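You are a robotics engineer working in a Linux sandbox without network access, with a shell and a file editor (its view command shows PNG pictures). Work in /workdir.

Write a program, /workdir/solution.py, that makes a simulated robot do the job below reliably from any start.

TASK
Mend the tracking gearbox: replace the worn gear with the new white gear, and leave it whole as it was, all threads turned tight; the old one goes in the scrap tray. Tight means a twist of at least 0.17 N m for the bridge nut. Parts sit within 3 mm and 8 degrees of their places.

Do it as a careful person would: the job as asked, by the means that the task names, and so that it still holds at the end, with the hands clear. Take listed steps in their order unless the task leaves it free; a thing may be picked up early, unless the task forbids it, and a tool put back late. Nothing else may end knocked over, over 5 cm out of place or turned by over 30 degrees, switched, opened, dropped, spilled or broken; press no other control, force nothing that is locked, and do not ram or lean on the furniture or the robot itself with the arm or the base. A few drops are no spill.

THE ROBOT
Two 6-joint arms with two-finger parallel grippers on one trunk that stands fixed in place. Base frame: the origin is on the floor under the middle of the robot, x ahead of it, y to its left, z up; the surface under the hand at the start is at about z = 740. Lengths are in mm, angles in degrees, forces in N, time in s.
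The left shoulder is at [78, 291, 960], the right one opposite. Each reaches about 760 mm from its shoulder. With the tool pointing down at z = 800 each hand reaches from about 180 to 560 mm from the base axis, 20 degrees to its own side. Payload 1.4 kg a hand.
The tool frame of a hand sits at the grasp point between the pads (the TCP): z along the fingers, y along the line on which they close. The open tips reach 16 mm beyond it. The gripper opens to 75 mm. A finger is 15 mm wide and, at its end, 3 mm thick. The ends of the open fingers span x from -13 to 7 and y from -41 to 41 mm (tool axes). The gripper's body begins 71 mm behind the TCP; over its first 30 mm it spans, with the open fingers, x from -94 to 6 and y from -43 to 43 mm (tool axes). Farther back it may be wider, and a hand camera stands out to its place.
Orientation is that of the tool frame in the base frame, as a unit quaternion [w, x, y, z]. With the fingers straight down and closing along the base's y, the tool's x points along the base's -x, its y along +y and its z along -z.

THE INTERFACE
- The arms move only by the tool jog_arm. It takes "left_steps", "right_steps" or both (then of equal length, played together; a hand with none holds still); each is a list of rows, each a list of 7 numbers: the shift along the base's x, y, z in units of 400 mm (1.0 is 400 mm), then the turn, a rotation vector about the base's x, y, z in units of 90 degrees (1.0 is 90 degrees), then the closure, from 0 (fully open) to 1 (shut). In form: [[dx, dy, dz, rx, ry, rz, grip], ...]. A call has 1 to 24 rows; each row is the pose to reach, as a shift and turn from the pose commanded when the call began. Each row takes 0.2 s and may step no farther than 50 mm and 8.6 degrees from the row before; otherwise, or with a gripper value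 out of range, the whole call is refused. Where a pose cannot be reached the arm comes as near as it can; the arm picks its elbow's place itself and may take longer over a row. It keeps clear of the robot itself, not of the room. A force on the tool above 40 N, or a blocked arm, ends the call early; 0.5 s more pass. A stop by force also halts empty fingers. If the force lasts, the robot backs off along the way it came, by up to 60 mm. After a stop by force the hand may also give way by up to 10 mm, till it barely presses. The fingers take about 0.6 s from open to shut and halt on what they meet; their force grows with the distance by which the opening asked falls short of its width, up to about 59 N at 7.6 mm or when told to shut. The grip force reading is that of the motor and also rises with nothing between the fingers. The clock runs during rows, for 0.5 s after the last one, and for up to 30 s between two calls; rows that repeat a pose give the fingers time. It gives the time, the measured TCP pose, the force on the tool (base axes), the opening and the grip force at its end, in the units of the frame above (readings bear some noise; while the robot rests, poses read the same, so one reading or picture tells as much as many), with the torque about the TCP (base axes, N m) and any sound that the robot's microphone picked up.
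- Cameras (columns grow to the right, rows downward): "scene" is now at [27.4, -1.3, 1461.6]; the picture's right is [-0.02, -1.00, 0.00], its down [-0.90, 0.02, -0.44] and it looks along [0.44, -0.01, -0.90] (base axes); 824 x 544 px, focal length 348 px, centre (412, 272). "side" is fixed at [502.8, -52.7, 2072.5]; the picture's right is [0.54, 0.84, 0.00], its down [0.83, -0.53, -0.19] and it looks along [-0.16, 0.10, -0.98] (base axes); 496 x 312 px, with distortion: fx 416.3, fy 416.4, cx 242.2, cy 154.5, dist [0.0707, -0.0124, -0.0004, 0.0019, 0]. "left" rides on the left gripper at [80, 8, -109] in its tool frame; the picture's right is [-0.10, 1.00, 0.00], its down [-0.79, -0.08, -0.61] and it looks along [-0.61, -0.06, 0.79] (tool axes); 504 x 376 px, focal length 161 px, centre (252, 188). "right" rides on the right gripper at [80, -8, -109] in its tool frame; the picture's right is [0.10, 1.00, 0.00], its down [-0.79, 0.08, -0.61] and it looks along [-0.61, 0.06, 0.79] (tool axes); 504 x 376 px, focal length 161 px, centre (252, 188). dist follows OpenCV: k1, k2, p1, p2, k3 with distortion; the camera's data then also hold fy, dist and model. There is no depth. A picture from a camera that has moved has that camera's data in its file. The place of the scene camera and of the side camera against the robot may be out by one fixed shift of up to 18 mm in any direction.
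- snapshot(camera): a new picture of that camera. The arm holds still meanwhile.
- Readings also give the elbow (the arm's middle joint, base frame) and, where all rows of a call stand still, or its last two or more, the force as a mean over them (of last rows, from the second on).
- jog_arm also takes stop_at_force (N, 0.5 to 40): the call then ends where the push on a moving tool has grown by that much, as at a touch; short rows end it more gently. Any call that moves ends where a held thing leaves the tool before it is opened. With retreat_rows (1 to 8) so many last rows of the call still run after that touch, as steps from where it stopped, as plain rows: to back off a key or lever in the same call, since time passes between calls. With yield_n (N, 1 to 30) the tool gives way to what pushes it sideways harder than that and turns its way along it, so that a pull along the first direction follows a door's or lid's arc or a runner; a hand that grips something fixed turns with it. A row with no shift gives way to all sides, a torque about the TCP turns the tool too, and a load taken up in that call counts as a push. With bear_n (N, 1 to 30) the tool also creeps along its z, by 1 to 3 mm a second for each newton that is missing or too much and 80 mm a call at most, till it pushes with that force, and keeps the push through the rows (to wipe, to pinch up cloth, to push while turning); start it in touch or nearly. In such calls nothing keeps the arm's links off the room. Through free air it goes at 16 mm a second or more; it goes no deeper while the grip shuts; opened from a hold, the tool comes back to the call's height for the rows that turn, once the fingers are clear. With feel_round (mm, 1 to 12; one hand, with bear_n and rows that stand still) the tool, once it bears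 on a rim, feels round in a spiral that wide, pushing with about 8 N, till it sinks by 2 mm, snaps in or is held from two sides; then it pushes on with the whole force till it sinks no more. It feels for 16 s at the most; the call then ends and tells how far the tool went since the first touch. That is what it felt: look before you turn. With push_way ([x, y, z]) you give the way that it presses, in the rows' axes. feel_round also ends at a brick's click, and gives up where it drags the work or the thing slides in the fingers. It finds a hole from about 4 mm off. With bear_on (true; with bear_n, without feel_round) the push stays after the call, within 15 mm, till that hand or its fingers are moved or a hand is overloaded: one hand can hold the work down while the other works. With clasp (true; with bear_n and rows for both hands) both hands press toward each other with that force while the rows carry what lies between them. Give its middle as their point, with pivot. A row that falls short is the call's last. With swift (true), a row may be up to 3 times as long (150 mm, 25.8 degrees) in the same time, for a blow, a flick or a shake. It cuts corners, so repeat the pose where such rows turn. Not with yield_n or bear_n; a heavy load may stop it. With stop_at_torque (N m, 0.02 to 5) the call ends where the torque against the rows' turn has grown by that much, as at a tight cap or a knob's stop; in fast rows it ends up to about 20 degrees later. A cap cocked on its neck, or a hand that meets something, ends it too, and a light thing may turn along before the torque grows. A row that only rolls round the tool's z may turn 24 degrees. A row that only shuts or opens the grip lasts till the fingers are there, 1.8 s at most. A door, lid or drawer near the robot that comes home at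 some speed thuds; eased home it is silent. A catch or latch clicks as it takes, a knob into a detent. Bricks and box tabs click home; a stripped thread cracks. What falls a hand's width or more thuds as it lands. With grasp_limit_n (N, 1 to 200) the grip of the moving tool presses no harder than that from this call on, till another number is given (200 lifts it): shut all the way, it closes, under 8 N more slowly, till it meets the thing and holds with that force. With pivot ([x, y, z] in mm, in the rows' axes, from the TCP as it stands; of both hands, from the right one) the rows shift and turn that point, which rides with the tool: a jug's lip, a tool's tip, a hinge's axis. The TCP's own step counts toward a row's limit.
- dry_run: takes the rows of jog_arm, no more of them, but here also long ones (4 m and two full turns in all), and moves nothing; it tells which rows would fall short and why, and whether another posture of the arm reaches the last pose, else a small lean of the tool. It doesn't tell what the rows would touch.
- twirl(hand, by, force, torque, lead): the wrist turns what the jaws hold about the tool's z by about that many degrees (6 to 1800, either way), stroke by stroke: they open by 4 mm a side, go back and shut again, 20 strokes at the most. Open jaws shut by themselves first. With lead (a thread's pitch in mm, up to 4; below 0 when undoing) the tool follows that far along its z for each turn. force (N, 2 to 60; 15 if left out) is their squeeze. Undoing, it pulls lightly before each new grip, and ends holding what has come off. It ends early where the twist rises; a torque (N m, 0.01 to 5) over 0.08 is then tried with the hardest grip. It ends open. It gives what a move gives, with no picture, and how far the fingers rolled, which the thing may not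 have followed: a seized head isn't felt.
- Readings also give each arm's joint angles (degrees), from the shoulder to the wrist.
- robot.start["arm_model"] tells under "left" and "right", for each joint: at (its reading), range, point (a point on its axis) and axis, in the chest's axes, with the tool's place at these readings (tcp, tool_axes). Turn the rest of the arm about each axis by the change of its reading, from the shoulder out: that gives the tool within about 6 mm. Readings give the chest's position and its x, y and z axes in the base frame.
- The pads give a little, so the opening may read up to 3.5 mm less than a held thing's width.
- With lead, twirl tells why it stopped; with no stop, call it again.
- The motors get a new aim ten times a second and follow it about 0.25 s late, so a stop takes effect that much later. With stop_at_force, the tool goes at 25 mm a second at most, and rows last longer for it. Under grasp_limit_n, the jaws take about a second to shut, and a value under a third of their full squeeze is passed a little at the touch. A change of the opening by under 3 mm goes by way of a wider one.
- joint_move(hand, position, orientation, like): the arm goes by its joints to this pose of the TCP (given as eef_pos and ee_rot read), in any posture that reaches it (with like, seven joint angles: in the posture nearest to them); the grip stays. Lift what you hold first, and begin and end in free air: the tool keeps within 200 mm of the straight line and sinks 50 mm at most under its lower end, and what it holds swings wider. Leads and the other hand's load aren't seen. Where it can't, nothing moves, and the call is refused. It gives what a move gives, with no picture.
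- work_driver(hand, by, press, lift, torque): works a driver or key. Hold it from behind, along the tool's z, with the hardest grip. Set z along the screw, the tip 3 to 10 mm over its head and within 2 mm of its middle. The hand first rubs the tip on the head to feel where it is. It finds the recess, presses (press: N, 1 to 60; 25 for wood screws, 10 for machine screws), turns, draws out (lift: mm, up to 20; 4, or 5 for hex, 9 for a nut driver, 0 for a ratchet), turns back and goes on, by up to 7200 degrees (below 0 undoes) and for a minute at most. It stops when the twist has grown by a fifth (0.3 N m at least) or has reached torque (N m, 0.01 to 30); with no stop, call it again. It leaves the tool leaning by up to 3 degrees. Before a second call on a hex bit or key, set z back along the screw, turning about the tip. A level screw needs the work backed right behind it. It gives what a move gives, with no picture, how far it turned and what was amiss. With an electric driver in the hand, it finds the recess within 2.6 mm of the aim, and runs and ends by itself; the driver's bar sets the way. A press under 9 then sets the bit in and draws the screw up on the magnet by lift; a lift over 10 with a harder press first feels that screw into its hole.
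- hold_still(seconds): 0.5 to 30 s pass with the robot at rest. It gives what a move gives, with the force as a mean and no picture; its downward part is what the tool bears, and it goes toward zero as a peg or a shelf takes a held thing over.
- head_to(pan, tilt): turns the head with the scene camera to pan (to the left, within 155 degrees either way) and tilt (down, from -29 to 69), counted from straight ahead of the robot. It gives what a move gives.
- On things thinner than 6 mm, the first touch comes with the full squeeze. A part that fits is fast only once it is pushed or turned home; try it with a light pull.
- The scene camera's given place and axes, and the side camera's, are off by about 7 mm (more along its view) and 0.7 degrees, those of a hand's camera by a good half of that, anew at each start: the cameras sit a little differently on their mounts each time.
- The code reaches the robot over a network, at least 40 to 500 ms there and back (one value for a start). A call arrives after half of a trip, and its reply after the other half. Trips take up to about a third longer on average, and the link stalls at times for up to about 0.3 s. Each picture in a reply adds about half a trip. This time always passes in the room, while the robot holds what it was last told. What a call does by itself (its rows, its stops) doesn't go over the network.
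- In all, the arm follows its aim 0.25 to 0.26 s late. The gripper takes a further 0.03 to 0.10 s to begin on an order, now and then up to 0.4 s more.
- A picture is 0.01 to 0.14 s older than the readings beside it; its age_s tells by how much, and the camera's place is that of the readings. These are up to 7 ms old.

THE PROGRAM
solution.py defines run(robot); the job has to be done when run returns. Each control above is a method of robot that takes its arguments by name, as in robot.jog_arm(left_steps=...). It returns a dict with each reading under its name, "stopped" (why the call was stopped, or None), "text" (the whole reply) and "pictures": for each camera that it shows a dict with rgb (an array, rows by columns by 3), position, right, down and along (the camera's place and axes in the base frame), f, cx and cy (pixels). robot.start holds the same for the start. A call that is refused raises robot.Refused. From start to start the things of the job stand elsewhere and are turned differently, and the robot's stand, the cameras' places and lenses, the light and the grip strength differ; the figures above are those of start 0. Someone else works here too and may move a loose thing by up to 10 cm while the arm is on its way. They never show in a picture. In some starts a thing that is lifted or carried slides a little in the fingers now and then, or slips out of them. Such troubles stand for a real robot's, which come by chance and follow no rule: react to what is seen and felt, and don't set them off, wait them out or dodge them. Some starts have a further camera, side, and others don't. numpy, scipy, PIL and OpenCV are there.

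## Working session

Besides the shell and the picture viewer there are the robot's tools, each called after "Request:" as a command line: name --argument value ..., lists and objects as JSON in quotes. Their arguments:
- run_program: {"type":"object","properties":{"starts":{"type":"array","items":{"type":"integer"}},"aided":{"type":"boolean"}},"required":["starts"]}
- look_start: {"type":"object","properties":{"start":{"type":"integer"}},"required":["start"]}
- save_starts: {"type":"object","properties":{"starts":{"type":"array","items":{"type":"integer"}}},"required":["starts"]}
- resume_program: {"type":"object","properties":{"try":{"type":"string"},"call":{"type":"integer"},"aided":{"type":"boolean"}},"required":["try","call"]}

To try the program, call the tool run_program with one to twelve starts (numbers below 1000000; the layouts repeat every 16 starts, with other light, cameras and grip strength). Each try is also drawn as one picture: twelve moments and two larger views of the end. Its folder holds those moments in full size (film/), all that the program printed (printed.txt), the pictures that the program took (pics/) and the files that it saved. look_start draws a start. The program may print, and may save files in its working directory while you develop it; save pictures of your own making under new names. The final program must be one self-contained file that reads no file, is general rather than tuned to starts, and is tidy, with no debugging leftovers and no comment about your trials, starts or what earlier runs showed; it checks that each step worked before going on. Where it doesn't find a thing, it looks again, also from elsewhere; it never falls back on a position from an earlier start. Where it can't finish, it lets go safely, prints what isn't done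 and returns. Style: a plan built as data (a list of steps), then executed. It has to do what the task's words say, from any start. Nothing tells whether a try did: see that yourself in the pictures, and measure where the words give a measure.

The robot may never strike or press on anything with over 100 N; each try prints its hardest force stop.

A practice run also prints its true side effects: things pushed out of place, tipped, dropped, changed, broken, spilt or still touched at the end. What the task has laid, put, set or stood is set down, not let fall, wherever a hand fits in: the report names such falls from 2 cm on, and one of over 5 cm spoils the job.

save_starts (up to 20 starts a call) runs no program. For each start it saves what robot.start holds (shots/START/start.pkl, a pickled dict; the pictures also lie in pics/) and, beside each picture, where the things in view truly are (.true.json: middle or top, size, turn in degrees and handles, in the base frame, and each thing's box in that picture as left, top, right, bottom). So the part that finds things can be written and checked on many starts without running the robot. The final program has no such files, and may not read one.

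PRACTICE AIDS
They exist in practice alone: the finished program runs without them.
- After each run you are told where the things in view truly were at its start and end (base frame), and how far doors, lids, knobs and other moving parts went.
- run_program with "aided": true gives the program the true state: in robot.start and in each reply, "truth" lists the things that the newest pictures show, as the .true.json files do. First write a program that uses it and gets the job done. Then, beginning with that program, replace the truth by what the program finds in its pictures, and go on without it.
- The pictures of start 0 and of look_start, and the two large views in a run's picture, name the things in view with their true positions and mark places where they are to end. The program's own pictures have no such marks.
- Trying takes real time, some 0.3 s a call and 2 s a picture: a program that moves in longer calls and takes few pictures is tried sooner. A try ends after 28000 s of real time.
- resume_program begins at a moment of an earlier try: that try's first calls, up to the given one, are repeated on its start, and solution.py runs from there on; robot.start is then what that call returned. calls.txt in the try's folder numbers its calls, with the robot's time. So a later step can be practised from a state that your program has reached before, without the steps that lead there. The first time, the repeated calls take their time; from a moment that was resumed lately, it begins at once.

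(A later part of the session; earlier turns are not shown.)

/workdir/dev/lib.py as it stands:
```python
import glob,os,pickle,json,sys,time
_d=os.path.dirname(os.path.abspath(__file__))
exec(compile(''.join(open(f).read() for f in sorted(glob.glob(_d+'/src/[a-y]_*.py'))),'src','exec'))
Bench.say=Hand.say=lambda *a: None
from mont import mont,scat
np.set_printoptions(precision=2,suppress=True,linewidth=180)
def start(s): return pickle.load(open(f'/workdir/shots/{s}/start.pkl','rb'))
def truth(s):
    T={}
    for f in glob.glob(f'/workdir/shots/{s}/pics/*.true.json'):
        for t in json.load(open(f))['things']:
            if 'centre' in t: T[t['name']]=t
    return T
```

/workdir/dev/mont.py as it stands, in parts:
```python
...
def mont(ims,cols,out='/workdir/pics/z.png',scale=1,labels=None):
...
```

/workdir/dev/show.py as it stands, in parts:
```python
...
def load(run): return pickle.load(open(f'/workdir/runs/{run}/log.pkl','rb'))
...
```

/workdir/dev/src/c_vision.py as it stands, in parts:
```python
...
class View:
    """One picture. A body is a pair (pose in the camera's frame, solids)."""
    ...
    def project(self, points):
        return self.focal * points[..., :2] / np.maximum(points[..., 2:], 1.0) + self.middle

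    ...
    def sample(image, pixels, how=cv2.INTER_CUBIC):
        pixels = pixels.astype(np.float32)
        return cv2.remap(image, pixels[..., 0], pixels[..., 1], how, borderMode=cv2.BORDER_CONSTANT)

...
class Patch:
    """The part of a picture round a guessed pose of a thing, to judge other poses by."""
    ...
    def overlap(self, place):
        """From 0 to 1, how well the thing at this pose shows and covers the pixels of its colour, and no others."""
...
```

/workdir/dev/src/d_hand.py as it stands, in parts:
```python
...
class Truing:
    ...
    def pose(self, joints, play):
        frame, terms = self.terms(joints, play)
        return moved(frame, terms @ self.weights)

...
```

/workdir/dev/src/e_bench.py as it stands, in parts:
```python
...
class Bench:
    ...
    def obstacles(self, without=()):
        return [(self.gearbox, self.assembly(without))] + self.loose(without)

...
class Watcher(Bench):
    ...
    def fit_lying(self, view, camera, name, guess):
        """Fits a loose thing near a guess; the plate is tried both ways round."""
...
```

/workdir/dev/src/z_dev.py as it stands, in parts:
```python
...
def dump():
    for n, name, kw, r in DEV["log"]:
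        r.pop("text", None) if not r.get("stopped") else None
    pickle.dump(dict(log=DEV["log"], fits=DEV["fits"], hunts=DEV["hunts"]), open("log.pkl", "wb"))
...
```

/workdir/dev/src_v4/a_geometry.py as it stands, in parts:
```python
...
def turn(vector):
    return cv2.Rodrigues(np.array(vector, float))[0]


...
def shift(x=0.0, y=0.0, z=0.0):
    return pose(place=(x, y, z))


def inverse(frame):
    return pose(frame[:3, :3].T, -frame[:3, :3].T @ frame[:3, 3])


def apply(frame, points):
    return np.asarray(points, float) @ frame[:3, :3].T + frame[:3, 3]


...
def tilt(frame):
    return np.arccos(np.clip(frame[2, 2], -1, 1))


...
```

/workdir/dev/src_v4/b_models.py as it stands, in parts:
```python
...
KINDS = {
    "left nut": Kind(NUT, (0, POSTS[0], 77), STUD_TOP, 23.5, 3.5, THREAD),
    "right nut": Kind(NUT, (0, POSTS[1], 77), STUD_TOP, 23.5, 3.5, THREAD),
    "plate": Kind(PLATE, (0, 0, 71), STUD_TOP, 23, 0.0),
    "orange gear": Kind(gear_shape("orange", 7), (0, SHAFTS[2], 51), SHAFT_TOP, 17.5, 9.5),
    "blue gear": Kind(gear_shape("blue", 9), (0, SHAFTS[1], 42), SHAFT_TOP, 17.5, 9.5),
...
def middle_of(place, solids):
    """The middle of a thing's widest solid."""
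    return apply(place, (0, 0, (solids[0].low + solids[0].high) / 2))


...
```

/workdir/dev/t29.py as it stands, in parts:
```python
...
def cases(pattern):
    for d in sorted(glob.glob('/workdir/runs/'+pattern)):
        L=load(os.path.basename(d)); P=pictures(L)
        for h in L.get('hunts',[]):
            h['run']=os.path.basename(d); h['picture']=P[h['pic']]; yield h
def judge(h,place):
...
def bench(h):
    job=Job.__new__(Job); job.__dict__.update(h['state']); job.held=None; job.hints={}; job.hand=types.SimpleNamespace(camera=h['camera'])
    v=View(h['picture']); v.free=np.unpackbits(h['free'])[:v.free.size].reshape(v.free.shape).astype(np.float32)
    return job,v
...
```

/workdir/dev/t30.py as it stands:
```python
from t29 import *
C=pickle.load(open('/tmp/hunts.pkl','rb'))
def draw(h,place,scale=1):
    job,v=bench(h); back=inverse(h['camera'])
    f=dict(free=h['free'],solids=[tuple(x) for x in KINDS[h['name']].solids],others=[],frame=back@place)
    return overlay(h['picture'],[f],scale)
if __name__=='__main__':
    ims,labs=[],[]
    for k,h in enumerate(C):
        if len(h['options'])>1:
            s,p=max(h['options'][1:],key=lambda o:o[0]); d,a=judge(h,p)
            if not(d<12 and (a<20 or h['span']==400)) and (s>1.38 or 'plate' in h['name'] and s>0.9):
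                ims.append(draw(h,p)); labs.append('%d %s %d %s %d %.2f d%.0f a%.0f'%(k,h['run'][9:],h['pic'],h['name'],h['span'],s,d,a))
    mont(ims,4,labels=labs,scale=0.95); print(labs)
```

```bash
cd /workdir/dev; cat src/c_vision.py
```

```text
# ---------------------------------------------------------------- pictures

def shade(rgb):
    """Two colour ratios and a weak brightness term, all logarithmic, so shadows count for little."""
    log = np.log(np.asarray(rgb, np.float32) + 12)
    red, green, blue = log[..., 0], log[..., 1], log[..., 2]
    return np.stack([red - green, blue - green, 0.12 * red + 0.24 * green + 0.04 * blue], -1)


COLOUR_NAMES = list(COLOURS)
SHADES = shade([COLOURS[name] for name in COLOUR_NAMES])


def likeness(shades, colour):
    """From 0 to 1, how well each shade fits a named colour."""
    return np.exp(-8 * np.sum((shades - SHADES[COLOUR_NAMES.index(colour)]) ** 2, -1))


def votes_for(shades, colour, expected):
    """From -1 to 1, whether each shade is a named colour rather than the numbered one expected there."""
    sought, behind = SHADES[COLOUR_NAMES.index(colour)], SHADES[expected]
    way, offset = sought - behind, shades - (sought + behind) / 2
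    square = np.sum(way ** 2, -1) + 1e-6
    along = np.sum(offset * way, -1) / square
    aside = np.linalg.norm(offset - np.clip(along, -0.5, 1)[..., None] * way, axis=-1)
    votes = np.minimum(np.clip(4 * along, -1, 1), np.clip(3 - aside / 0.12, -0.5, 1)) * np.minimum(square / 0.04, 1)
    glint = (colour == "brass") * (shades[..., 1] < -0.1) * np.clip((shades[..., 2] - 2.03) / 0.1, 0, 1)
    return votes + glint * np.maximum(0.5 - votes, 0)


# frame: the fitted pose in the camera's frame; information: how firmly the edges
# fix it, about centre; matched: edge points that were found; share: their part of all.
Fit = namedtuple("Fit", "frame centre information matched share")


class View:
    """One picture. A body is a pair (pose in the camera's frame, solids)."""

    def __init__(self, picture):
        self.image = np.asarray(picture["rgb"], np.float32)
        self.shades = shade(self.image)
        woody = (np.abs(self.shades[..., 0] - 0.25) < 0.22) & (self.shades[..., 1] < -0.15)
        if woody.mean() > 0.05:
            self.shades += np.float32([0.19, -0.34, 1.92]) - np.median(self.shades[woody], 0)
        self.focal = picture["f"]
        self.middle = np.array([picture["cx"], picture["cy"]]) - 0.5
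        axes = np.array([picture["right"], picture["down"], picture["along"]], float).T
        self.given = pose(turn(turn_of(axes)), picture["position"])
        self.free = np.ones(self.image.shape[:2], np.float32)

    def project(self, points):
        return self.focal * points[..., :2] / np.maximum(points[..., 2:], 1.0) + self.middle

    def rays(self, pixels):
        return np.concatenate([(pixels - self.middle) / self.focal, np.ones(pixels.shape[:-1] + (1,))], -1)

    @staticmethod
    def sample(image, pixels, how=cv2.INTER_CUBIC):
        pixels = pixels.astype(np.float32)
        return cv2.remap(image, pixels[..., 0], pixels[..., 1], how, borderMode=cv2.BORDER_CONSTANT)

    def is_free(self, pixels):
        return self.sample(self.free, pixels[None], cv2.INTER_LINEAR)[0] > 0.99

    def hide(self, hulls, frame):
        """Leaves out what lies behind these convex pieces."""
        hidden = np.zeros(self.free.shape, np.uint8)
        for hull in hulls:
            pixels = np.clip(self.project(apply(frame, hull)), -4000, 4000)
            cv2.fillConvexPoly(hidden, cv2.convexHull(np.round(pixels).astype(np.int32)), 1)
        self.free[cv2.dilate(hidden, np.ones((5, 5), np.uint8)) > 0] = 0

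    def cast(self, bodies, pixels):
        """Depth and colour number of the nearest solid at each pixel; the ground is wood."""
        rays = self.rays(pixels)
        depth, colour = np.full(len(rays), np.inf), np.zeros(len(rays), int)
        for frame, solids in bodies:
            back = inverse(frame)
            local = rays @ back[:3, :3].T
            for solid in solids:
                met = ray_depth(solid, back[:3, 3], local)
                nearer = met < depth
                depth[nearer], colour[nearer] = met[nearer], COLOUR_NAMES.index(solid.colour)
        return depth, colour

    def from_above(self, camera, centre, span, cell):
        """The shades on a level square round the centre, what of it is in view, and its points."""
        steps = np.arange(-span, span + cell / 2, cell)
        points = centre + np.stack(np.meshgrid(steps, steps, [0.0], indexing="ij"), -1)[:, :, 0]
        pixels = self.project(apply(inverse(camera), points))
        return self.sample(self.shades, pixels, cv2.INTER_LINEAR), self.sample(self.free, pixels, cv2.INTER_LINEAR), points

    def normals(self, frame, edges):
        """Where edge points fall in the picture, and the outward direction there."""
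        points = edges[:, :3]
        pixels = self.project(apply(frame, points))
        along = self.project(apply(frame, points + 0.05 * edges[:, 3:6])) - pixels
        outward = self.project(apply(frame, points + 0.05 * edges[:, 6:9])) - pixels
        normal = np.c_[along[:, 1], -along[:, 0]] / (np.linalg.norm(along, axis=1)[:, None] + 1e-12)
        return pixels, normal * np.sign(np.sum(normal * outward, 1))[:, None]

    def measure(self, pixels, normal, contrast, reach):
        """Finds, along each normal, the edge with the expected contrast; gives places and weights."""
        steps = np.arange(-reach - 2, reach + 2.01, 0.25)
        lines = pixels[:, None] + steps[None, :, None] * normal[:, None]
        aside = np.c_[-normal[:, 1], normal[:, 0]][:, None]
        shades, colours = (sum(self.sample(image, lines + k * aside) for k in (-1, 0, 1)) / 3
                           for image in (self.shades, self.image))
        steps, rows = steps[6:-6], np.arange(len(pixels))
        strength = np.einsum("ijk,ik->ij", shades[:, :-12] - shades[:, 12:],
                             contrast / np.sum(contrast ** 2, 1)[:, None])
        best = np.argmax(np.minimum(strength, 1) * (1 - 0.3 * (steps / reach) ** 2) + 0.2 * strength, 1)
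        jump = colours[rows, best] - colours[rows, best + 12]
        slope = np.maximum(np.einsum("ijk,ik->ij", colours[:, 4:-8] - colours[:, 8:-4], jump), 0) ** 2
        offset = steps[best]
        for _ in range(4):
            weight = slope * np.exp(-0.5 * ((steps - offset[:, None]) / 1.2) ** 2) + 1e-9
            offset = (weight * steps).sum(1) / weight.sum(1)
        weight = np.clip((strength[rows, best] - 0.15) / 0.3, 0, 1) * (np.abs(offset) < reach)
        return pixels + offset[:, None] * normal, weight

    def visible_edges(self, frame, solids, others):
        """The body's edge points that should show, with their pixels, normals and contrasts."""
        eye = inverse(frame)[:3, 3]
        edges = np.vstack([outline(solid, eye) for solid in solids if solid.edges])
        pixels, normal = self.normals(frame, edges)
        depth = apply(frame, edges[:, :3])[:, 2]
        size = np.array(self.free.shape[::-1])
        keep = (depth > 20) & np.all((pixels > 6) & (pixels < size - 7), 1) & self.is_free(pixels)
        points, pixels, normal, depth = edges[keep, :3], pixels[keep], normal[keep], depth[keep]
        probes = np.vstack([pixels + k * normal for k in (-1.3, -0.15, 0.15, 1.5)])
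        met, colour = (a.reshape(4, -1) for a in self.cast([(frame, solids)] + list(others), probes))
        contrast = SHADES[colour[1]] - SHADES[colour[2]]
        keep = (np.all(met[1:3] > depth - 3, 0) & (colour[0] == colour[1]) & (colour[2] == colour[3])
                & (np.linalg.norm(contrast, axis=1) > 0.15))
        return points[keep], pixels[keep], normal[keep], contrast[keep]

    def solve(self, frame, guess, centre, doubt, points, found, normal, weight, scale):
        """The pose that brings the points onto their edges, held near the guess by its doubt (a covariance)."""
        stiffness = np.linalg.inv(doubt)
        for _ in range(5):
            seen = apply(frame, points)
            miss = np.sum(normal * (self.project(seen) - found), 1)
            slope = np.c_[normal, -np.sum(normal * seen[:, :2], 1) / seen[:, 2]] * self.focal / seen[:, 2:]
            jacobian = np.c_[slope, np.cross(seen - centre, slope)]
            trust = weight / (1 + (miss / scale) ** 2)
            information = jacobian.T @ (jacobian * trust[:, None])
            motion = frame @ inverse(guess)
            strayed = np.r_[apply(motion, centre) - centre, turn_of(motion[:3, :3])]
            step = np.linalg.solve(information + stiffness, -jacobian.T @ (trust * miss) - stiffness @ strayed)
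            frame = twist(step, centre) @ frame
        matched = int(np.sum((weight > 0.3) & (np.abs(miss) < 1.5 * np.maximum(1, self.focal / seen[:, 2]))))
        return Fit(frame, centre, information, matched, matched / len(points))

    def fit(self, guess, solids, others, centre, doubt, reaches=(5, 3, 2.5), start=None):
        """Fits a body's edges to the picture."""
        fit = Fit(guess if start is None else start, centre, np.zeros((6, 6)), 0, 0.0)
        for reach in reaches:
            points, pixels, normal, contrast = self.visible_edges(fit.frame, solids, others)
            if len(points) < 8:
                return fit._replace(matched=0, share=0.0)
            found, weight = self.measure(pixels, normal, contrast, reach)
            fit = self.solve(fit.frame, guess, centre, doubt, points, found, normal,
                             weight * self.is_free(found), 0.22 * reach)
        return fit

    def search(self, guess, solids, span=50, angles=(-6, -3, 0, 3, 6), scales=(0.93, 1, 1.07)):
        """A rough pose for a body that may lie up to span pixels from the guess, by its colours."""
        height, width = self.free.shape
        pixels = np.stack(np.meshgrid(np.arange(0, width, 2), np.arange(0, height, 2)), -1) + 0.5
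        shape, pad = pixels.shape[:2], span // 2
        depth, colour = (a.reshape(shape) for a in self.cast([(guess, solids)], pixels.reshape(-1, 2)))
        rows, columns = np.nonzero(np.isfinite(depth))
        if len(rows) < 10:
            return guess
        near = cv2.dilate(np.isfinite(depth).astype(np.float32), np.ones((9, 9), np.uint8))
        shades, free = (cv2.resize(a, shape[::-1], interpolation=cv2.INTER_AREA) for a in (self.shades, self.free))
        maps = {c: np.pad((likeness(shades, COLOUR_NAMES[c]) - 0.3) * free, pad) for c in np.unique(colour[near > 0])}
        best, motion = -np.inf, None
        for angle in angles:
            for scale in scales:
                warp, score = cv2.getRotationMatrix2D((columns.mean(), rows.mean()), angle, scale), 0
                for c, like in maps.items():
                    patch = cv2.warpAffine((colour == c) * near, warp, shape[::-1])
                    score = score + cv2.matchTemplate(like, patch, cv2.TM_CCORR) / np.sqrt(patch.sum() + 20) / scale
                _, top, _, place = cv2.minMaxLoc(score)
                if top > best:
                    best, motion = top, warp + np.c_[np.zeros((2, 2)), np.array(place) - pad]
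        some = np.linspace(0, len(rows) - 1, 200).astype(int)
        rows, columns = rows[some], columns[some]
        points = self.rays(pixels[rows, columns]) * depth[rows, columns][:, None]
        target = 2 * np.c_[columns, rows, np.ones(len(rows))] @ motion.T + 0.5

        def misses(step):
            return np.r_[(self.project(apply(twist(step), points)) - target).ravel() / 30, step[:3] / 10, step[3:] / 0.06]
        return twist(least_squares(misses, np.zeros(6)).x) @ guess


def spread(mm, degrees):
    """A pose's covariance from its scatter in place and in turn (one number or three each)."""
    return np.diag(np.r_[np.broadcast_to(mm, 3), np.radians(np.broadcast_to(degrees, 3))] ** 2)


def turned(covariance, rotation):
    both = np.kron(np.eye(2), rotation)
    return both @ covariance @ both.T


def find_mount(views, gaps, nominal):
    """Where the camera sits on its hand, from the fingers' edges in some of its pictures."""
    guess = inverse(nominal)
    edges = [finger_edges(gap) for gap in gaps]
    shifts = np.stack(np.meshgrid(*[np.arange(-12.0, 12.1)] * 3), -1).reshape(-1, 3)
    score = -3e-4 * len(views) * np.sum(shifts ** 2, 1)
    for view, edge in zip(views, edges):
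        normal = view.normals(guess, edge)[1]
        pixels = view.project(apply(guess, edge[:, :3])[None] + shifts[:, None])
        light = cv2.GaussianBlur(view.shades[..., 2], (0, 0), 0.8)
        step = view.sample(light, pixels + 1.8 * normal) - view.sample(light, pixels - 1.8 * normal)
        score += np.clip(step / 0.3, -0.3, 1).mean(1)
    frame = shift(*shifts[score.argmax()]) @ guess
    for reach in (3, 2.5, 2.5):
        columns = []
        for view, edge in zip(views, edges):
            pixels, normal = view.normals(frame, edge)
            found, weight = view.measure(pixels, normal, np.tile([-0.1, 0.15, -0.35], (len(edge), 1)), reach)
            columns.append((edge[:, :3], found, normal, weight))
        fit = views[0].solve(frame, guess, np.zeros(3), spread(4, 0.25),
                             *(np.concatenate(column) for column in zip(*columns)), 0.5)
        frame = fit.frame
    return inverse(frame), fit.share


def peaks(score, count, apart):
    """The cells of the highest peaks of a map, at least so many cells apart."""
    score, found = score.copy(), []
    for _ in range(count):
        _, top, _, (column, row) = cv2.minMaxLoc(score)
        found.append((top, (row, column)))
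        cv2.circle(score, (column, row), int(apart), -1e9, -1)
    return found


def find_gearbox(view, solids, table):
    """The gearbox's pose from the scene camera, starting from its blue and orange gears; or None."""
    shades, free, points = view.from_above(view.given, np.array([420.0, 0, table + 60]), 420, 2)
    blue, orange = (cv2.blur(likeness(shades, colour) * free, (13, 13)) for colour in ("blue", "orange"))
    cool = ((shades[..., 1] > -0.12) & (shades[..., 0] < 0.12) & (shades[..., 2] < 2.0) & (free > 0.9))
    best = None
    for _, cell in peaks(blue * cv2.dilate(orange, np.ones((45, 45), np.uint8)), 3, 30):
        offsets = points[..., :2] - points[cell][:2]
        distance = np.linalg.norm(offsets, axis=-1)
        cloud = offsets[cool & (distance < 135)]
        if len(cloud) < 100:
            continue
        along = np.linalg.eigh(np.cov(cloud.T))[1][:, 1]
        along *= -np.sign(np.sum((orange * (distance < 70))[..., None] * offsets, (0, 1)) @ along)
        guess = pose(turn(UP * np.arctan2(-along[0], along[1])), (*points[cell][:2], table + 9)) @ shift(y=-SHAFTS[1])
        guess = inverse(view.given) @ guess
        start = view.search(guess, solids, 30, (-12, -8, -4, 0, 4, 8, 12), (1,))
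        fit = view.fit(guess, solids, [], guess[:3, 3], turned(spread(25, (0.7, 0.7, 15)), guess[:3, :3]),
                       (5, 4, 3, 2.5, 2), start)
        if fit.share > 0.55 and (best is None or fit.matched > best.matched):
            best = fit
    return best


def colour_peaks(view, camera, solids, centre, span, known, board, count=3):
    """Level poses near the centre and round the board where the picture has a thing's colour in its shape."""
    main = solids[0]
    height = max(s.high for s in solids) / 2 if not main.round else main.high
    shades, free, points = view.from_above(camera, centre + height * UP, span, 2)
    pixels = view.project(apply(inverse(camera), points)).reshape(-1, 2)
    expected = view.cast([(inverse(camera) @ place, body) for place, body in known], pixels)[1]
    like = (votes_for(shades, main.colour, expected.reshape(free.shape)) * free).astype(np.float32)
    like[inside(SURROUNDS, board, points) < 0] = 0
    steps = 2.0 * np.arange(-int(main.b * 0.71) - 6, int(main.b * 0.71) + 7)
    x, y = np.meshgrid(steps, steps, indexing="ij")
    found = []
    for yaw in np.radians([0] if main.round else np.arange(-90, 90, 6) if main.a != main.b else np.arange(-45, 45, 9)):
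        across, along = x * np.cos(yaw) + y * np.sin(yaw), y * np.cos(yaw) - x * np.sin(yaw)
        outside = np.hypot(x, y) - main.a if main.round else np.maximum(abs(across) - main.a, abs(along) - main.b)
        inner, ring = outside < 0, (outside > 3) & (outside < 10)
        score = cv2.filter2D(like, -1, inner / inner.sum() - 0.6 * ring / ring.sum(), borderType=cv2.BORDER_CONSTANT)
        found += [(top, yaw, points[cell] - height * UP) for top, cell in peaks(score, count, main.a)]
    best = []
    for top, yaw, place in sorted(found, key=lambda item: -item[0]):
        if top > -0.15 and all(np.linalg.norm(place - other[:3, 3]) > main.a for other in best):
            best.append(pose(turn(yaw * UP), place))
    return best[:count]


class Patch:
    """The part of a picture round a guessed pose of a thing, to judge other poses by."""

    def __init__(self, view, camera, solids, guess, known):
        self.view, self.solids, self.back = view, solids, inverse(camera)
        rim = view.project(apply(self.back @ guess, footprint(solids) * (1.7, 1.7 if solids[0].round else 1.2, 1)))
        size = np.array(view.free.shape[::-1])
        low, high = np.clip(rim.min(0) - 8, 0, size - 1), np.clip(rim.max(0) + 8, 1, size)
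        step = max(1.0, np.sqrt(np.prod(high - low) / 3000))
        pixels = np.stack(np.meshgrid(*(np.arange(a, b, step) for a, b in zip(low, high))), -1).reshape(-1, 2)
        self.pixels, free = pixels, view.is_free(pixels)
        self.depth, expected = view.cast([(self.back @ place, body) for place, body in known], pixels)
        self.depth[~free] = 0
        self.shades = view.shades[tuple(np.round(pixels).astype(int).clip(0, size - 1).T[::-1])]
        self.votes = votes_for(self.shades, solids[0].colour, expected) * free

    def overlap(self, place):
        """From 0 to 1, how well the thing at this pose shows and covers the pixels of its colour, and no others."""
        depth, colour = self.view.cast([(self.back @ place, self.solids)], self.pixels)
        holes = (depth < self.depth) & (colour == COLOUR_NAMES.index("hole"))
        face = (depth < self.depth) & ~holes
        if face.sum() < 20:
            return 0.0
        dark = np.clip((np.median(self.shades[face, 2]) - self.shades[holes, 2]) / 0.25, 0, 1)
        ayes, noes = np.maximum(self.votes, 0), np.maximum(-self.votes, 0)
        shown = np.sum(depth < self.depth) / np.isfinite(depth).sum()
        return min(shown / 0.7, 1) * (0.85 * ayes[face].sum() / (ayes[~holes].sum() + noes[face].sum() + 1)
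                                      + 0.15 * (dark.sum() + 2) / (len(dark) + 4))

    def likeliest(self, heights, count=4):
        """Unlike poses of a round thing, its middle at one of the heights, that best cover the patch's colour."""
        camera, ayes = inverse(self.back), np.maximum(self.votes, 0) + 1e-9
        target = ayes @ self.pixels / ayes.sum()
        for _ in range(3):
            near = ayes * np.exp(-4.5 * np.sum(((self.pixels - target) / np.ptp(self.pixels, axis=0)) ** 2, 1))
            target = near @ self.pixels / near.sum()
        ray = camera[:3, :3] @ self.view.rays(target)
        places = [pose(rotation, camera[:3, 3] + ray * (height - camera[2, 3]) / ray[2]
                       - middle_of(pose(rotation), self.solids)) for rotation in attitudes() for height in heights]
        best = []
        for place in sorted(places, key=self.overlap, reverse=True):
            if all(place[:3, 2] @ other[:3, 2] < 0.7 for other in best):
                best.append(place)
        return best[:count]
```

```bash
cd /workdir/dev; cat t32.py t33.py | head -90; sed -n 1,25p show.py
```

```text
from t29 import *
from multiprocessing import Pool
C=pickle.load(open('/tmp/hunts.pkl','rb'))
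def one(k):
    h=C[k]; job,v=bench(h); s,p=job.hunt(v,h['name'],h['centre'],h['span'])
    if p is None: return k,s,999,0,False
    return (k,s,*judge(h,p),job.rested(h['name'],p) is not None)
if __name__=='__main__':
    ks=[k for k,h in enumerate(C) if h['run']!='015_start8' or k%4==0]
    with Pool(2) as pool: R=pool.map(one,ks,4)
    for kind in ('nut','gear','plate'):
      for span in (400,70):
        good,bad=[],[]
        for k,s,d,a,r in R:
            if kind in C[k]['name'] and C[k]['span']==span: (good if d<12 and (a<20 or span==400) else bad).append('%.2f%s(%d)'%(s,'' if r else '*',k))
        print(kind,span,'GOOD',len(good),' '.join(sorted(good)[:10])); print('     BAD',len(bad),' '.join(sorted(bad)[::-1][:10]))
from t30 import *
ims=[]
for k in map(int,sys.argv[1:]):
    h=C[k]; job,v=bench(h); name=h['name']; S=KINDS[name].solids
    T=[(np.array(t['centre'])-h['chassis'],t['yaw'],t['tilt']) for t in h['truth'] if 'centre' in t and t['name']==TRUE_NAMES.get(name,name)]
    print(k,name,T,'centre',apply(inverse(job.gearbox),h['centre']))
    print('  sightings',[apply(inverse(job.gearbox),g[:3,3]) for g in job.sightings(v,h['camera'],name,h['centre'],h['span'])])
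    opts=[]; Bench.say=lambda s,l,name,*w: opts.extend(w[-1]) if l=='hunt' else None
    s,p=job.hunt(v,name,h['centre'],h['span'])
    for s1,p1 in sorted(opts[1:],key=lambda o:-o[0])[:4]:
        print('   %.2f'%s1,apply(inverse(job.gearbox)@p1,(0,0,HALF.get(name,9))),p1[:3,2],'overlap %.2f'%Patch(v,h['camera'],S,p1,job.obstacles([name])).overlap(p1))
    im=draw(h,p,2) if p is not None else Image.fromarray(np.asarray(h['picture']['rgb'],np.uint8)).resize((1008,752))
    ims.append(im.crop((100,0,908,500)))
mont(ims,2,labels=sys.argv[1:])
from lib import *
from PIL import Image,ImageDraw
def load(run): return pickle.load(open(f'/workdir/runs/{run}/log.pkl','rb'))
def pictures(L): return {n:list(r['pictures'].values())[0] for n,name,kw,r in L['log'] if name=='snapshot'}
def overlay(pic,fits,scale=2,guess=False,crop=None):
    v=View(pic); im=Image.fromarray(np.asarray(pic['rgb'],np.uint8)); im=im.resize((im.width*scale,im.height*scale),Image.BICUBIC); d=ImageDraw.Draw(im)
    for f in fits:
        v.free=np.unpackbits(f['free'])[:v.free.size].reshape(v.free.shape).astype(np.float32)
        S=[Solid(*x) for x in f['solids']]; O=[(T,[Solid(*x) for x in SS]) for T,SS in f['others']]
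        for fr,col in ([(f['guess'],(255,0,255))] if guess else [])+[(f['frame'],(0,255,0))]:
            p,px,n,c=v.visible_edges(fr,S,O)
            for a,b in (px+.5)*scale-.5: d.point((round(a),round(b)),fill=col)
    if crop: im=im.crop([c*scale for c in crop])
    return im
if __name__=='__main__':
    import argparse
    ap=argparse.ArgumentParser(); ap.add_argument('run'); ap.add_argument('pics',nargs='*',type=int); ap.add_argument('-s',type=int,default=1); ap.add_argument('-c',type=int,default=3); ap.add_argument('-g',action='store_true'); ap.add_argument('-n',action='store_true'); ap.add_argument('--crop',type=int,nargs=4)
    a=ap.parse_args(); L=load(a.run); P=pictures(L)
    ns=a.pics or list(P)
    print(list(P))
    ims=[overlay(P[n],[] if a.n else [f for f in L['fits'] if f['pic']==n],a.s,a.g,a.crop) for n in ns]
    for f in L['fits']:
        if f['pic'] in ns: print(f['pic'],f['solids'][0][1],f['matched'],round(f['share'],2))
    mont(ims,a.c,labels=ns)
```

```bash
cd /workdir/dev; grep -h " pull " ../runs/019_start*/trace.txt | cut -c1-120; cat t29.py t30.py | head -70; ls -la /tmp/hunts.pkl
```

```text
  107 pull right nut 0.61 L gap 23.9 Fz -6 Mz 0.04 | true [   0 -105   90] yaw 136 tilt 0 err [0.6 1.5 1. ] mytilt 0.2
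  113 pull right nut 1.54 L gap 23.3 Fz -5 Mz 0.00 | true [  -1 -105   90] yaw -165 tilt 0 err [1.1 0.  1.9] mytilt 0.4
  119 pull right nut 1.6 L gap 23.3 Fz -6 Mz -0.02 | true [  -1 -105   90] yaw -106 tilt 0 err [ 1.1 -0.1  2. ] mytilt 0
  125 pull right nut 3.31 L gap 23.3 Fz -3 Mz 0.01 | true [  -1 -105   93] yaw -46 tilt 0 err [0.9 1.2 0.7] mytilt 0.5
  99 pull right nut 3.36 R gap 23.4 Fz -4 Mz 0.01 | true [  -1 -106   93] yaw -38 tilt 0 err [-0.1  0.9  0.8] mytilt 0.3
  86 pull right nut 4.6 L gap 23.5 Fz -3 Mz 0.01 | true [   0 -105   94] yaw -25 tilt 0 err [0.2 1.  1. ] mytilt 0.6
  80 pull right nut 10.94 R gap 23.5 Fz -2 Mz -0.02 | true [   2 -104  101] yaw -7 tilt 1 err [-0.2 -1.4  0.3] mytilt 0.
from show import *
import types
TRUE_NAMES = {"left nut": "bridge nut", "right nut": "bridge nut", "plate": "bridge plate", "tray": "scrap tray"}
HALF = {"left nut": 7.4, "right nut": 7.4, "plate": 3, "tray": 12.3}
def cases(pattern):
    for d in sorted(glob.glob('/workdir/runs/'+pattern)):
        L=load(os.path.basename(d)); P=pictures(L)
        for h in L.get('hunts',[]):
            h['run']=os.path.basename(d); h['picture']=P[h['pic']]; yield h
def judge(h,place):
    name=h['name']; T=[t for t in h['truth'] or [] if 'centre' in t and t['name']==TRUE_NAMES.get(name,name)]
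    mine=apply(inverse(h['state']['gearbox'])@place,(0,0,HALF.get(name,9)))
    if 'nut' in name:
        other='left nut' if name=='right nut' else 'right nut'
        if other in h['state']['seated']: T=[t for t in T if np.linalg.norm((np.array(t['centre'])-h['chassis']-KINDS[other].seat)[:2])>8]
    if not T: return 999,0
    t=min(T,key=lambda t:np.linalg.norm(np.array(t['centre'])-h['chassis']-mine))
    return np.linalg.norm(np.array(t['centre'])-h['chassis']-mine),abs(np.degrees(tilt(place))-t['tilt'])
def bench(h):
    job=Job.__new__(Job); job.__dict__.update(h['state']); job.held=None; job.hints={}; job.hand=types.SimpleNamespace(camera=h['camera'])
    v=View(h['picture']); v.free=np.unpackbits(h['free'])[:v.free.size].reshape(v.free.shape).astype(np.float32)
    return job,v
if __name__=='__main__':
    C=list(cases('015_*')); pickle.dump(C,open('/tmp/hunts.pkl','wb')); print(len(C))
    for kind in ('nut','gear','plate'):
      for span in (400,70):
        good,bad=[],[]
        for h in C:
            if kind in h['name'] and h['span']==span and len(h['options'])>1:
                job,v=bench(h); s,p=max(h['options'][1:],key=lambda o:o[0]); d,a=judge(h,p)
                (good if d<12 and (a<20 or span==400) else bad).append('%.2f%s'%(s,'' if job.rested(h['name'],p) is not None else '*'))
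        print(kind,span,'GOOD',len(good),' '.join(sorted(good)[:22])); print('     BAD',len(bad),' '.join(sorted(bad)[::-1][:22]))
from t29 import *
C=pickle.load(open('/tmp/hunts.pkl','rb'))
def draw(h,place,scale=1):
    job,v=bench(h); back=inverse(h['camera'])
    f=dict(free=h['free'],solids=[tuple(x) for x in KINDS[h['name']].solids],others=[],frame=back@place)
    return overlay(h['picture'],[f],scale)
if __name__=='__main__':
    ims,labs=[],[]
    for k,h in enumerate(C):
        if len(h['options'])>1:
            s,p=max(h['options'][1:],key=lambda o:o[0]); d,a=judge(h,p)
            if not(d<12 and (a<20 or h['span']==400)) and (s>1.38 or 'plate' in h['name'] and s>0.9):
                ims.append(draw(h,p)); labs.append('%d %s %d %s %d %.2f d%.0f a%.0f'%(k,h['run'][9:],h['pic'],h['name'],h['span'],s,d,a))
    mont(ims,4,labels=labs,scale=0.95); print(labs)
-rw-r--r-- 1 agent agent 142339097 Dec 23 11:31 /tmp/hunts.pkl
```

```bash
cd /workdir/runs; python3 - <<'EOF'
import re,glob,collections
D=collections.defaultdict(list)
for f in glob.glob('01[5-9]_start*/trace.txt'):
    for l in open(f):
        m=re.match(r'\s+(\d+) (slide|hold) (\w+ \w+|plate) (\S+) .*?[LR] gap (\S+) Fz (\S+)',l)
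        if m: D[m[2],m[3].split()[-1]].append(int(m[6]))
for k,v in D.items(): print(k,sorted(collections.Counter(v).items()))
EOF
```

```text
('hold', 'nut') [(-4, 1), (-3, 37), (-2, 66), (-1, 23), (0, 33), (1, 95), (2, 24), (3, 1)]
('slide', 'plate') [(-4, 2), (-3, 22), (-2, 30), (-1, 8), (0, 23), (1, 24), (2, 11), (3, 13), (4, 9)]
('hold', 'plate') [(-4, 1), (-3, 19), (-2, 27), (-1, 8), (0, 38), (1, 23), (2, 2), (3, 1)]
('slide', 'gear') [(-5, 1), (-4, 5), (-3, 54), (-2, 104), (-1, 23), (0, 30), (1, 73), (2, 78), (3, 26), (4, 18), (5, 9), (6, 6)]
('hold', 'gear') [(-3, 33), (-2, 110), (-1, 32), (0, 40), (1, 127), (2, 61), (3, 2)]
('slide', 'nut') [(-2, 3), (-1, 2), (0, 10), (1, 30), (2, 28), (3, 16), (4, 8), (5, 4), (6, 1)]
```

```bash
cd /workdir/dev; cat > t39.py <<'EOF'
from t29 import *
C=[h for p in ('015_*','016_*','018_*') for h in cases(p) if 'nut' in h['name'] and len(h['options'])>1]
out=[]
for h in C:
    T=[t for t in h['truth'] or [] if 'centre' in t and t['name']=='bridge nut']
    good=[(s,p) for s,p in h['options'][1:] if judge(h,p)[0]<10 and abs(p[2,2])>0.9]
    if not good: continue
    s,p=max(good,key=lambda o:o[0]); mine=apply(inverse(h['state']['gearbox'])@p,(0,0,7.4))
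    t=min(T,key=lambda t:np.linalg.norm(np.array(t['centre'])-h['chassis']-mine))
    if 5<t['tilt']<175: continue
    h['true_tilt']=t['tilt']; h['place']=p; out.append(h)
pickle.dump(out,open('/tmp/nuts.pkl','wb')); print(len(out),sum(h['true_tilt']>90 for h in out),sum(h['span']==70 for h in out))
ims,labs=[],[]
for k,h in enumerate(out):
    v=View(h['picture']); c=v.project(apply(inverse(h['camera'])@h['place'],(0,0,7.4))); r=22
    if h['span']!=70: continue
    im=Image.fromarray(np.asarray(h['picture']['rgb'],np.uint8)).crop((int(c[0]-r),int(c[1]-r),int(c[0]+r),int(c[1]+r))).resize((176,176),Image.BICUBIC)
    ims.append(im); labs.append('%d T%d m%d'%(k,h['true_tilt'],round(np.degrees(tilt(max(h['options'],key=lambda o:o[0])[1])))))
mont(ims,10,labels=labs)
EOF
timeout 550 python3 -u t39.py
```

```text
53 30 35
```

View /workdir/pics/z.png

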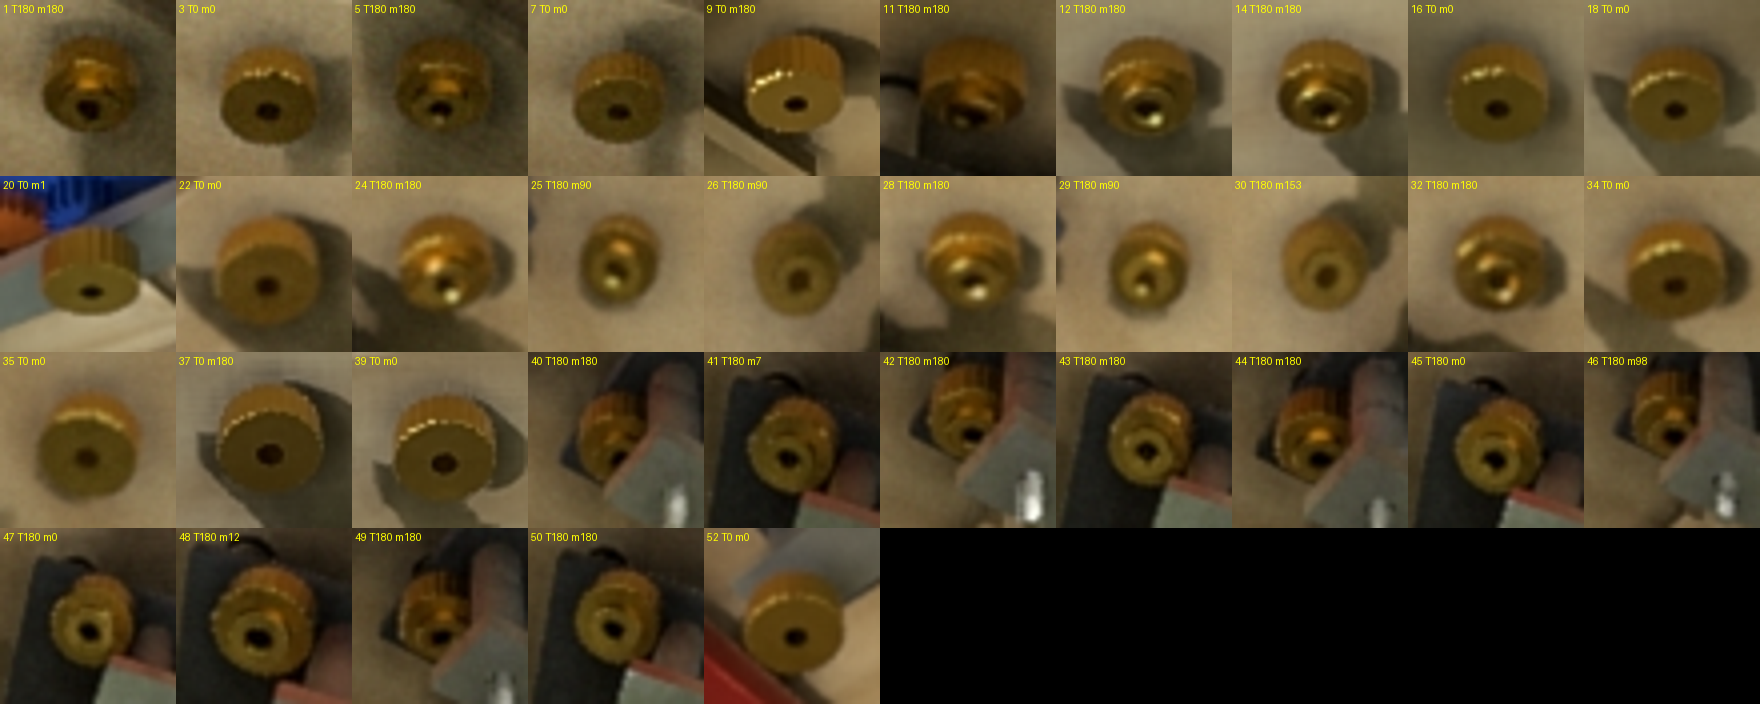

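```bash
cd /workdir/dev; cat > t40.py <<'EOF'
from t29 import *
C=pickle.load(open('/tmp/nuts.pkl','rb'))
def uneven(v,cam,place):
    ang=np.linspace(0,2*np.pi,24,endpoint=False)
    pts=np.array([(r*np.cos(a),r*np.sin(a),14.8) for r in (6,7.5,9) for a in ang])
    px=v.project(apply(inverse(cam)@place,pts)); L=v.sample(v.shades,px[None],cv2.INTER_LINEAR)[0]
    l=L[:,2]/0.4
    return np.std(l), np.subtract(*np.percentile(l,[90,10])), np.subtract(*np.percentile(l,[80,20]))
for k,h in enumerate(C):
    job,v=bench(h); S=KINDS[h['name']].solids; cam=h['camera']; p=h['place']
    res=[]
    for up in (1,-1):
        g=p if p[2,2]*up>0 else p@shift(z=9.55)@pose(turn((np.pi,0,0)))@shift(z=-9.55)
        if p[2,2]*up<0:
            ray=middle_of(g,S)-cam[:3,3]; g=shift(*(ray/ray[2]*4.3*up))@g
        q,share=job.fit_lying(v,cam,h['name'],g)
        res.append((q,share,Patch(v,cam,S,q,job.obstacles([h['name']])).overlap(q)))
    d=np.linalg.norm(p[:3,3]-cam[:3,3])
    print(k,h['span'],'d%.0f'%d,'T%d'%h['true_tilt'],'up %.2f+%.2f down %.2f+%.2f'%(res[0][1],res[0][2],res[1][1],res[1][2]),np.round(uneven(v,cam,res[0][0]),2))
EOF
timeout 550 python3 -u t40.py | sort -k4,4 -k2,2n
```

```text
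16 70 d177 T0 up 0.90+0.85 down 0.75+0.85 [0.02 0.06 0.03]
18 70 d182 T0 up 0.81+0.83 down 0.74+0.82 [0.03 0.06 0.03]
20 70 d174 T0 up 0.80+0.81 down 0.74+0.77 [0.03 0.07 0.04]
22 70 d172 T0 up 0.92+0.87 down 0.73+0.86 [0.04 0.09 0.06]
3 70 d179 T0 up 1.00+0.81 down 0.77+0.82 [0.06 0.13 0.1 ]
34 70 d178 T0 up 0.69+0.76 down 0.73+0.75 [0.02 0.05 0.04]
35 70 d173 T0 up 0.68+0.81 down 0.63+0.81 [0.03 0.07 0.05]
37 70 d159 T0 up 0.76+0.75 down 0.69+0.79 [0.03 0.08 0.06]
39 70 d171 T0 up 0.73+0.83 down 0.73+0.82 [0.02 0.05 0.03]
52 70 d176 T0 up 0.93+0.89 down 0.84+0.87 [0.03 0.08 0.06]
7 70 d188 T0 up 0.91+0.85 down 0.77+0.82 [0.05 0.12 0.07]
9 70 d182 T0 up 0.87+0.81 down 0.68+0.77 [0.01 0.03 0.02]
15 400 d271 T0 up 0.73+0.79 down 0.73+0.82 [0.01 0.03 0.02]
17 400 d272 T0 up 0.73+0.70 down 0.73+0.73 [0.01 0.03 0.02]
19 400 d224 T0 up 0.74+0.79 down 0.79+0.74 [0.04 0.05 0.03]
2 400 d279 T0 up 0.73+0.71 down 0.73+0.71 [0.04 0.11 0.07]
21 400 d269 T0 up 0.70+0.66 down 0.73+0.69 [0.01 0.04 0.02]
33 400 d277 T0 up 0.73+0.66 down 0.73+0.69 [0.01 0.03 0.02]
36 400 d263 T0 up 0.73+0.69 down 0.74+0.63 [0.02 0.04 0.03]
38 400 d269 T0 up 0.74+0.71 down 0.74+0.72 [0.01 0.03 0.02]
51 400 d198 T0 up 0.93+0.89 down 0.82+0.86 [0.03 0.07 0.05]
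6 400 d277 T0 up 0.72+0.69 down 0.72+0.72 [0.04 0.11 0.07]
8 400 d262 T0 up 0.53+0.66 down 0.70+0.65 [0.04 0.1  0.05]
1 70 d170 T180 up 0.79+0.73 down 0.96+0.85 [0.26 0.57 0.33]
11 70 d156 T180 up 0.80+0.60 down 0.88+0.74 [0.34 0.84 0.48]
12 70 d163 T180 up 0.78+0.65 down 0.84+0.76 [0.28 0.59 0.41]
14 70 d165 T180 up 0.81+0.59 down 0.91+0.69 [0.26 0.72 0.39]
24 70 d169 T180 up 0.77+0.67 down 0.76+0.72 [0.27 0.62 0.41]
25 70 d218 T180 up 0.72+0.57 down 0.92+0.57 [0.13 0.23 0.18]
26 70 d205 T180 up 0.68+0.62 down 0.68+0.67 [0.12 0.32 0.18]
28 70 d169 T180 up 0.72+0.65 down 0.73+0.74 [0.26 0.7  0.39]
29 70 d217 T180 up 0.69+0.63 down 0.67+0.67 [0.19 0.48 0.29]
30 70 d193 T180 up 0.73+0.63 down 0.73+0.69 [0.09 0.21 0.17]
32 70 d177 T180 up 0.73+0.55 down 0.82+0.60 [0.26 0.69 0.31]
40 70 d198 T180 up 0.72+0.36 down 0.94+0.44 [0.27 0.63 0.52]
41 70 d199 T180 up 0.84+0.91 down 0.89+0.89 [0.14 0.39 0.22]
42 70 d196 T180 up 0.50+0.33 down 0.61+0.36 [0.47 0.98 0.43]
43 70 d204 T180 up 0.79+0.89 down 0.87+0.90 [0.16 0.43 0.27]
44 70 d186 T180 up 0.76+0.51 down 0.91+0.53 [0.3  0.73 0.54]
45 70 d209 T180 up 0.92+0.91 down 0.91+0.91 [0.16 0.43 0.19]
46 70 d203 T180 up 0.93+0.60 down 0.58+0.31 [0.26 0.55 0.42]
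47 70 d222 T180 up 0.98+0.89 down 0.98+0.91 [0.16 0.43 0.29]
48 70 d167 T180 up 0.88+0.87 down 0.98+0.91 [0.16 0.39 0.32]
49 70 d195 T180 up 0.69+0.56 down 0.88+0.54 [0.25 0.57 0.46]
5 70 d169 T180 up 0.79+0.75 down 1.00+0.86 [0.21 0.56 0.3 ]
50 70 d188 T180 up 0.96+0.89 down 0.95+0.91 [0.17 0.46 0.26]
0 400 d229 T180 up 0.75+0.72 down 0.77+0.76 [0.13 0.24 0.14]
10 400 d275 T180 up 0.69+0.46 down 0.65+0.54 [0.2  0.4  0.28]
13 400 d276 T180 up 0.73+0.52 down 0.69+0.56 [0.16 0.45 0.32]
23 400 d260 T180 up 0.70+0.50 down 0.69+0.53 [0.1  0.27 0.16]
27 400 d262 T180 up 0.73+0.45 down 0.73+0.50 [0.19 0.51 0.39]
31 400 d297 T180 up 0.79+0.62 down 0.79+0.62 [0.22 0.46 0.23]
4 400 d198 T180 up 0.91+0.78 down 0.96+0.87 [0.19 0.4  0.25]
```

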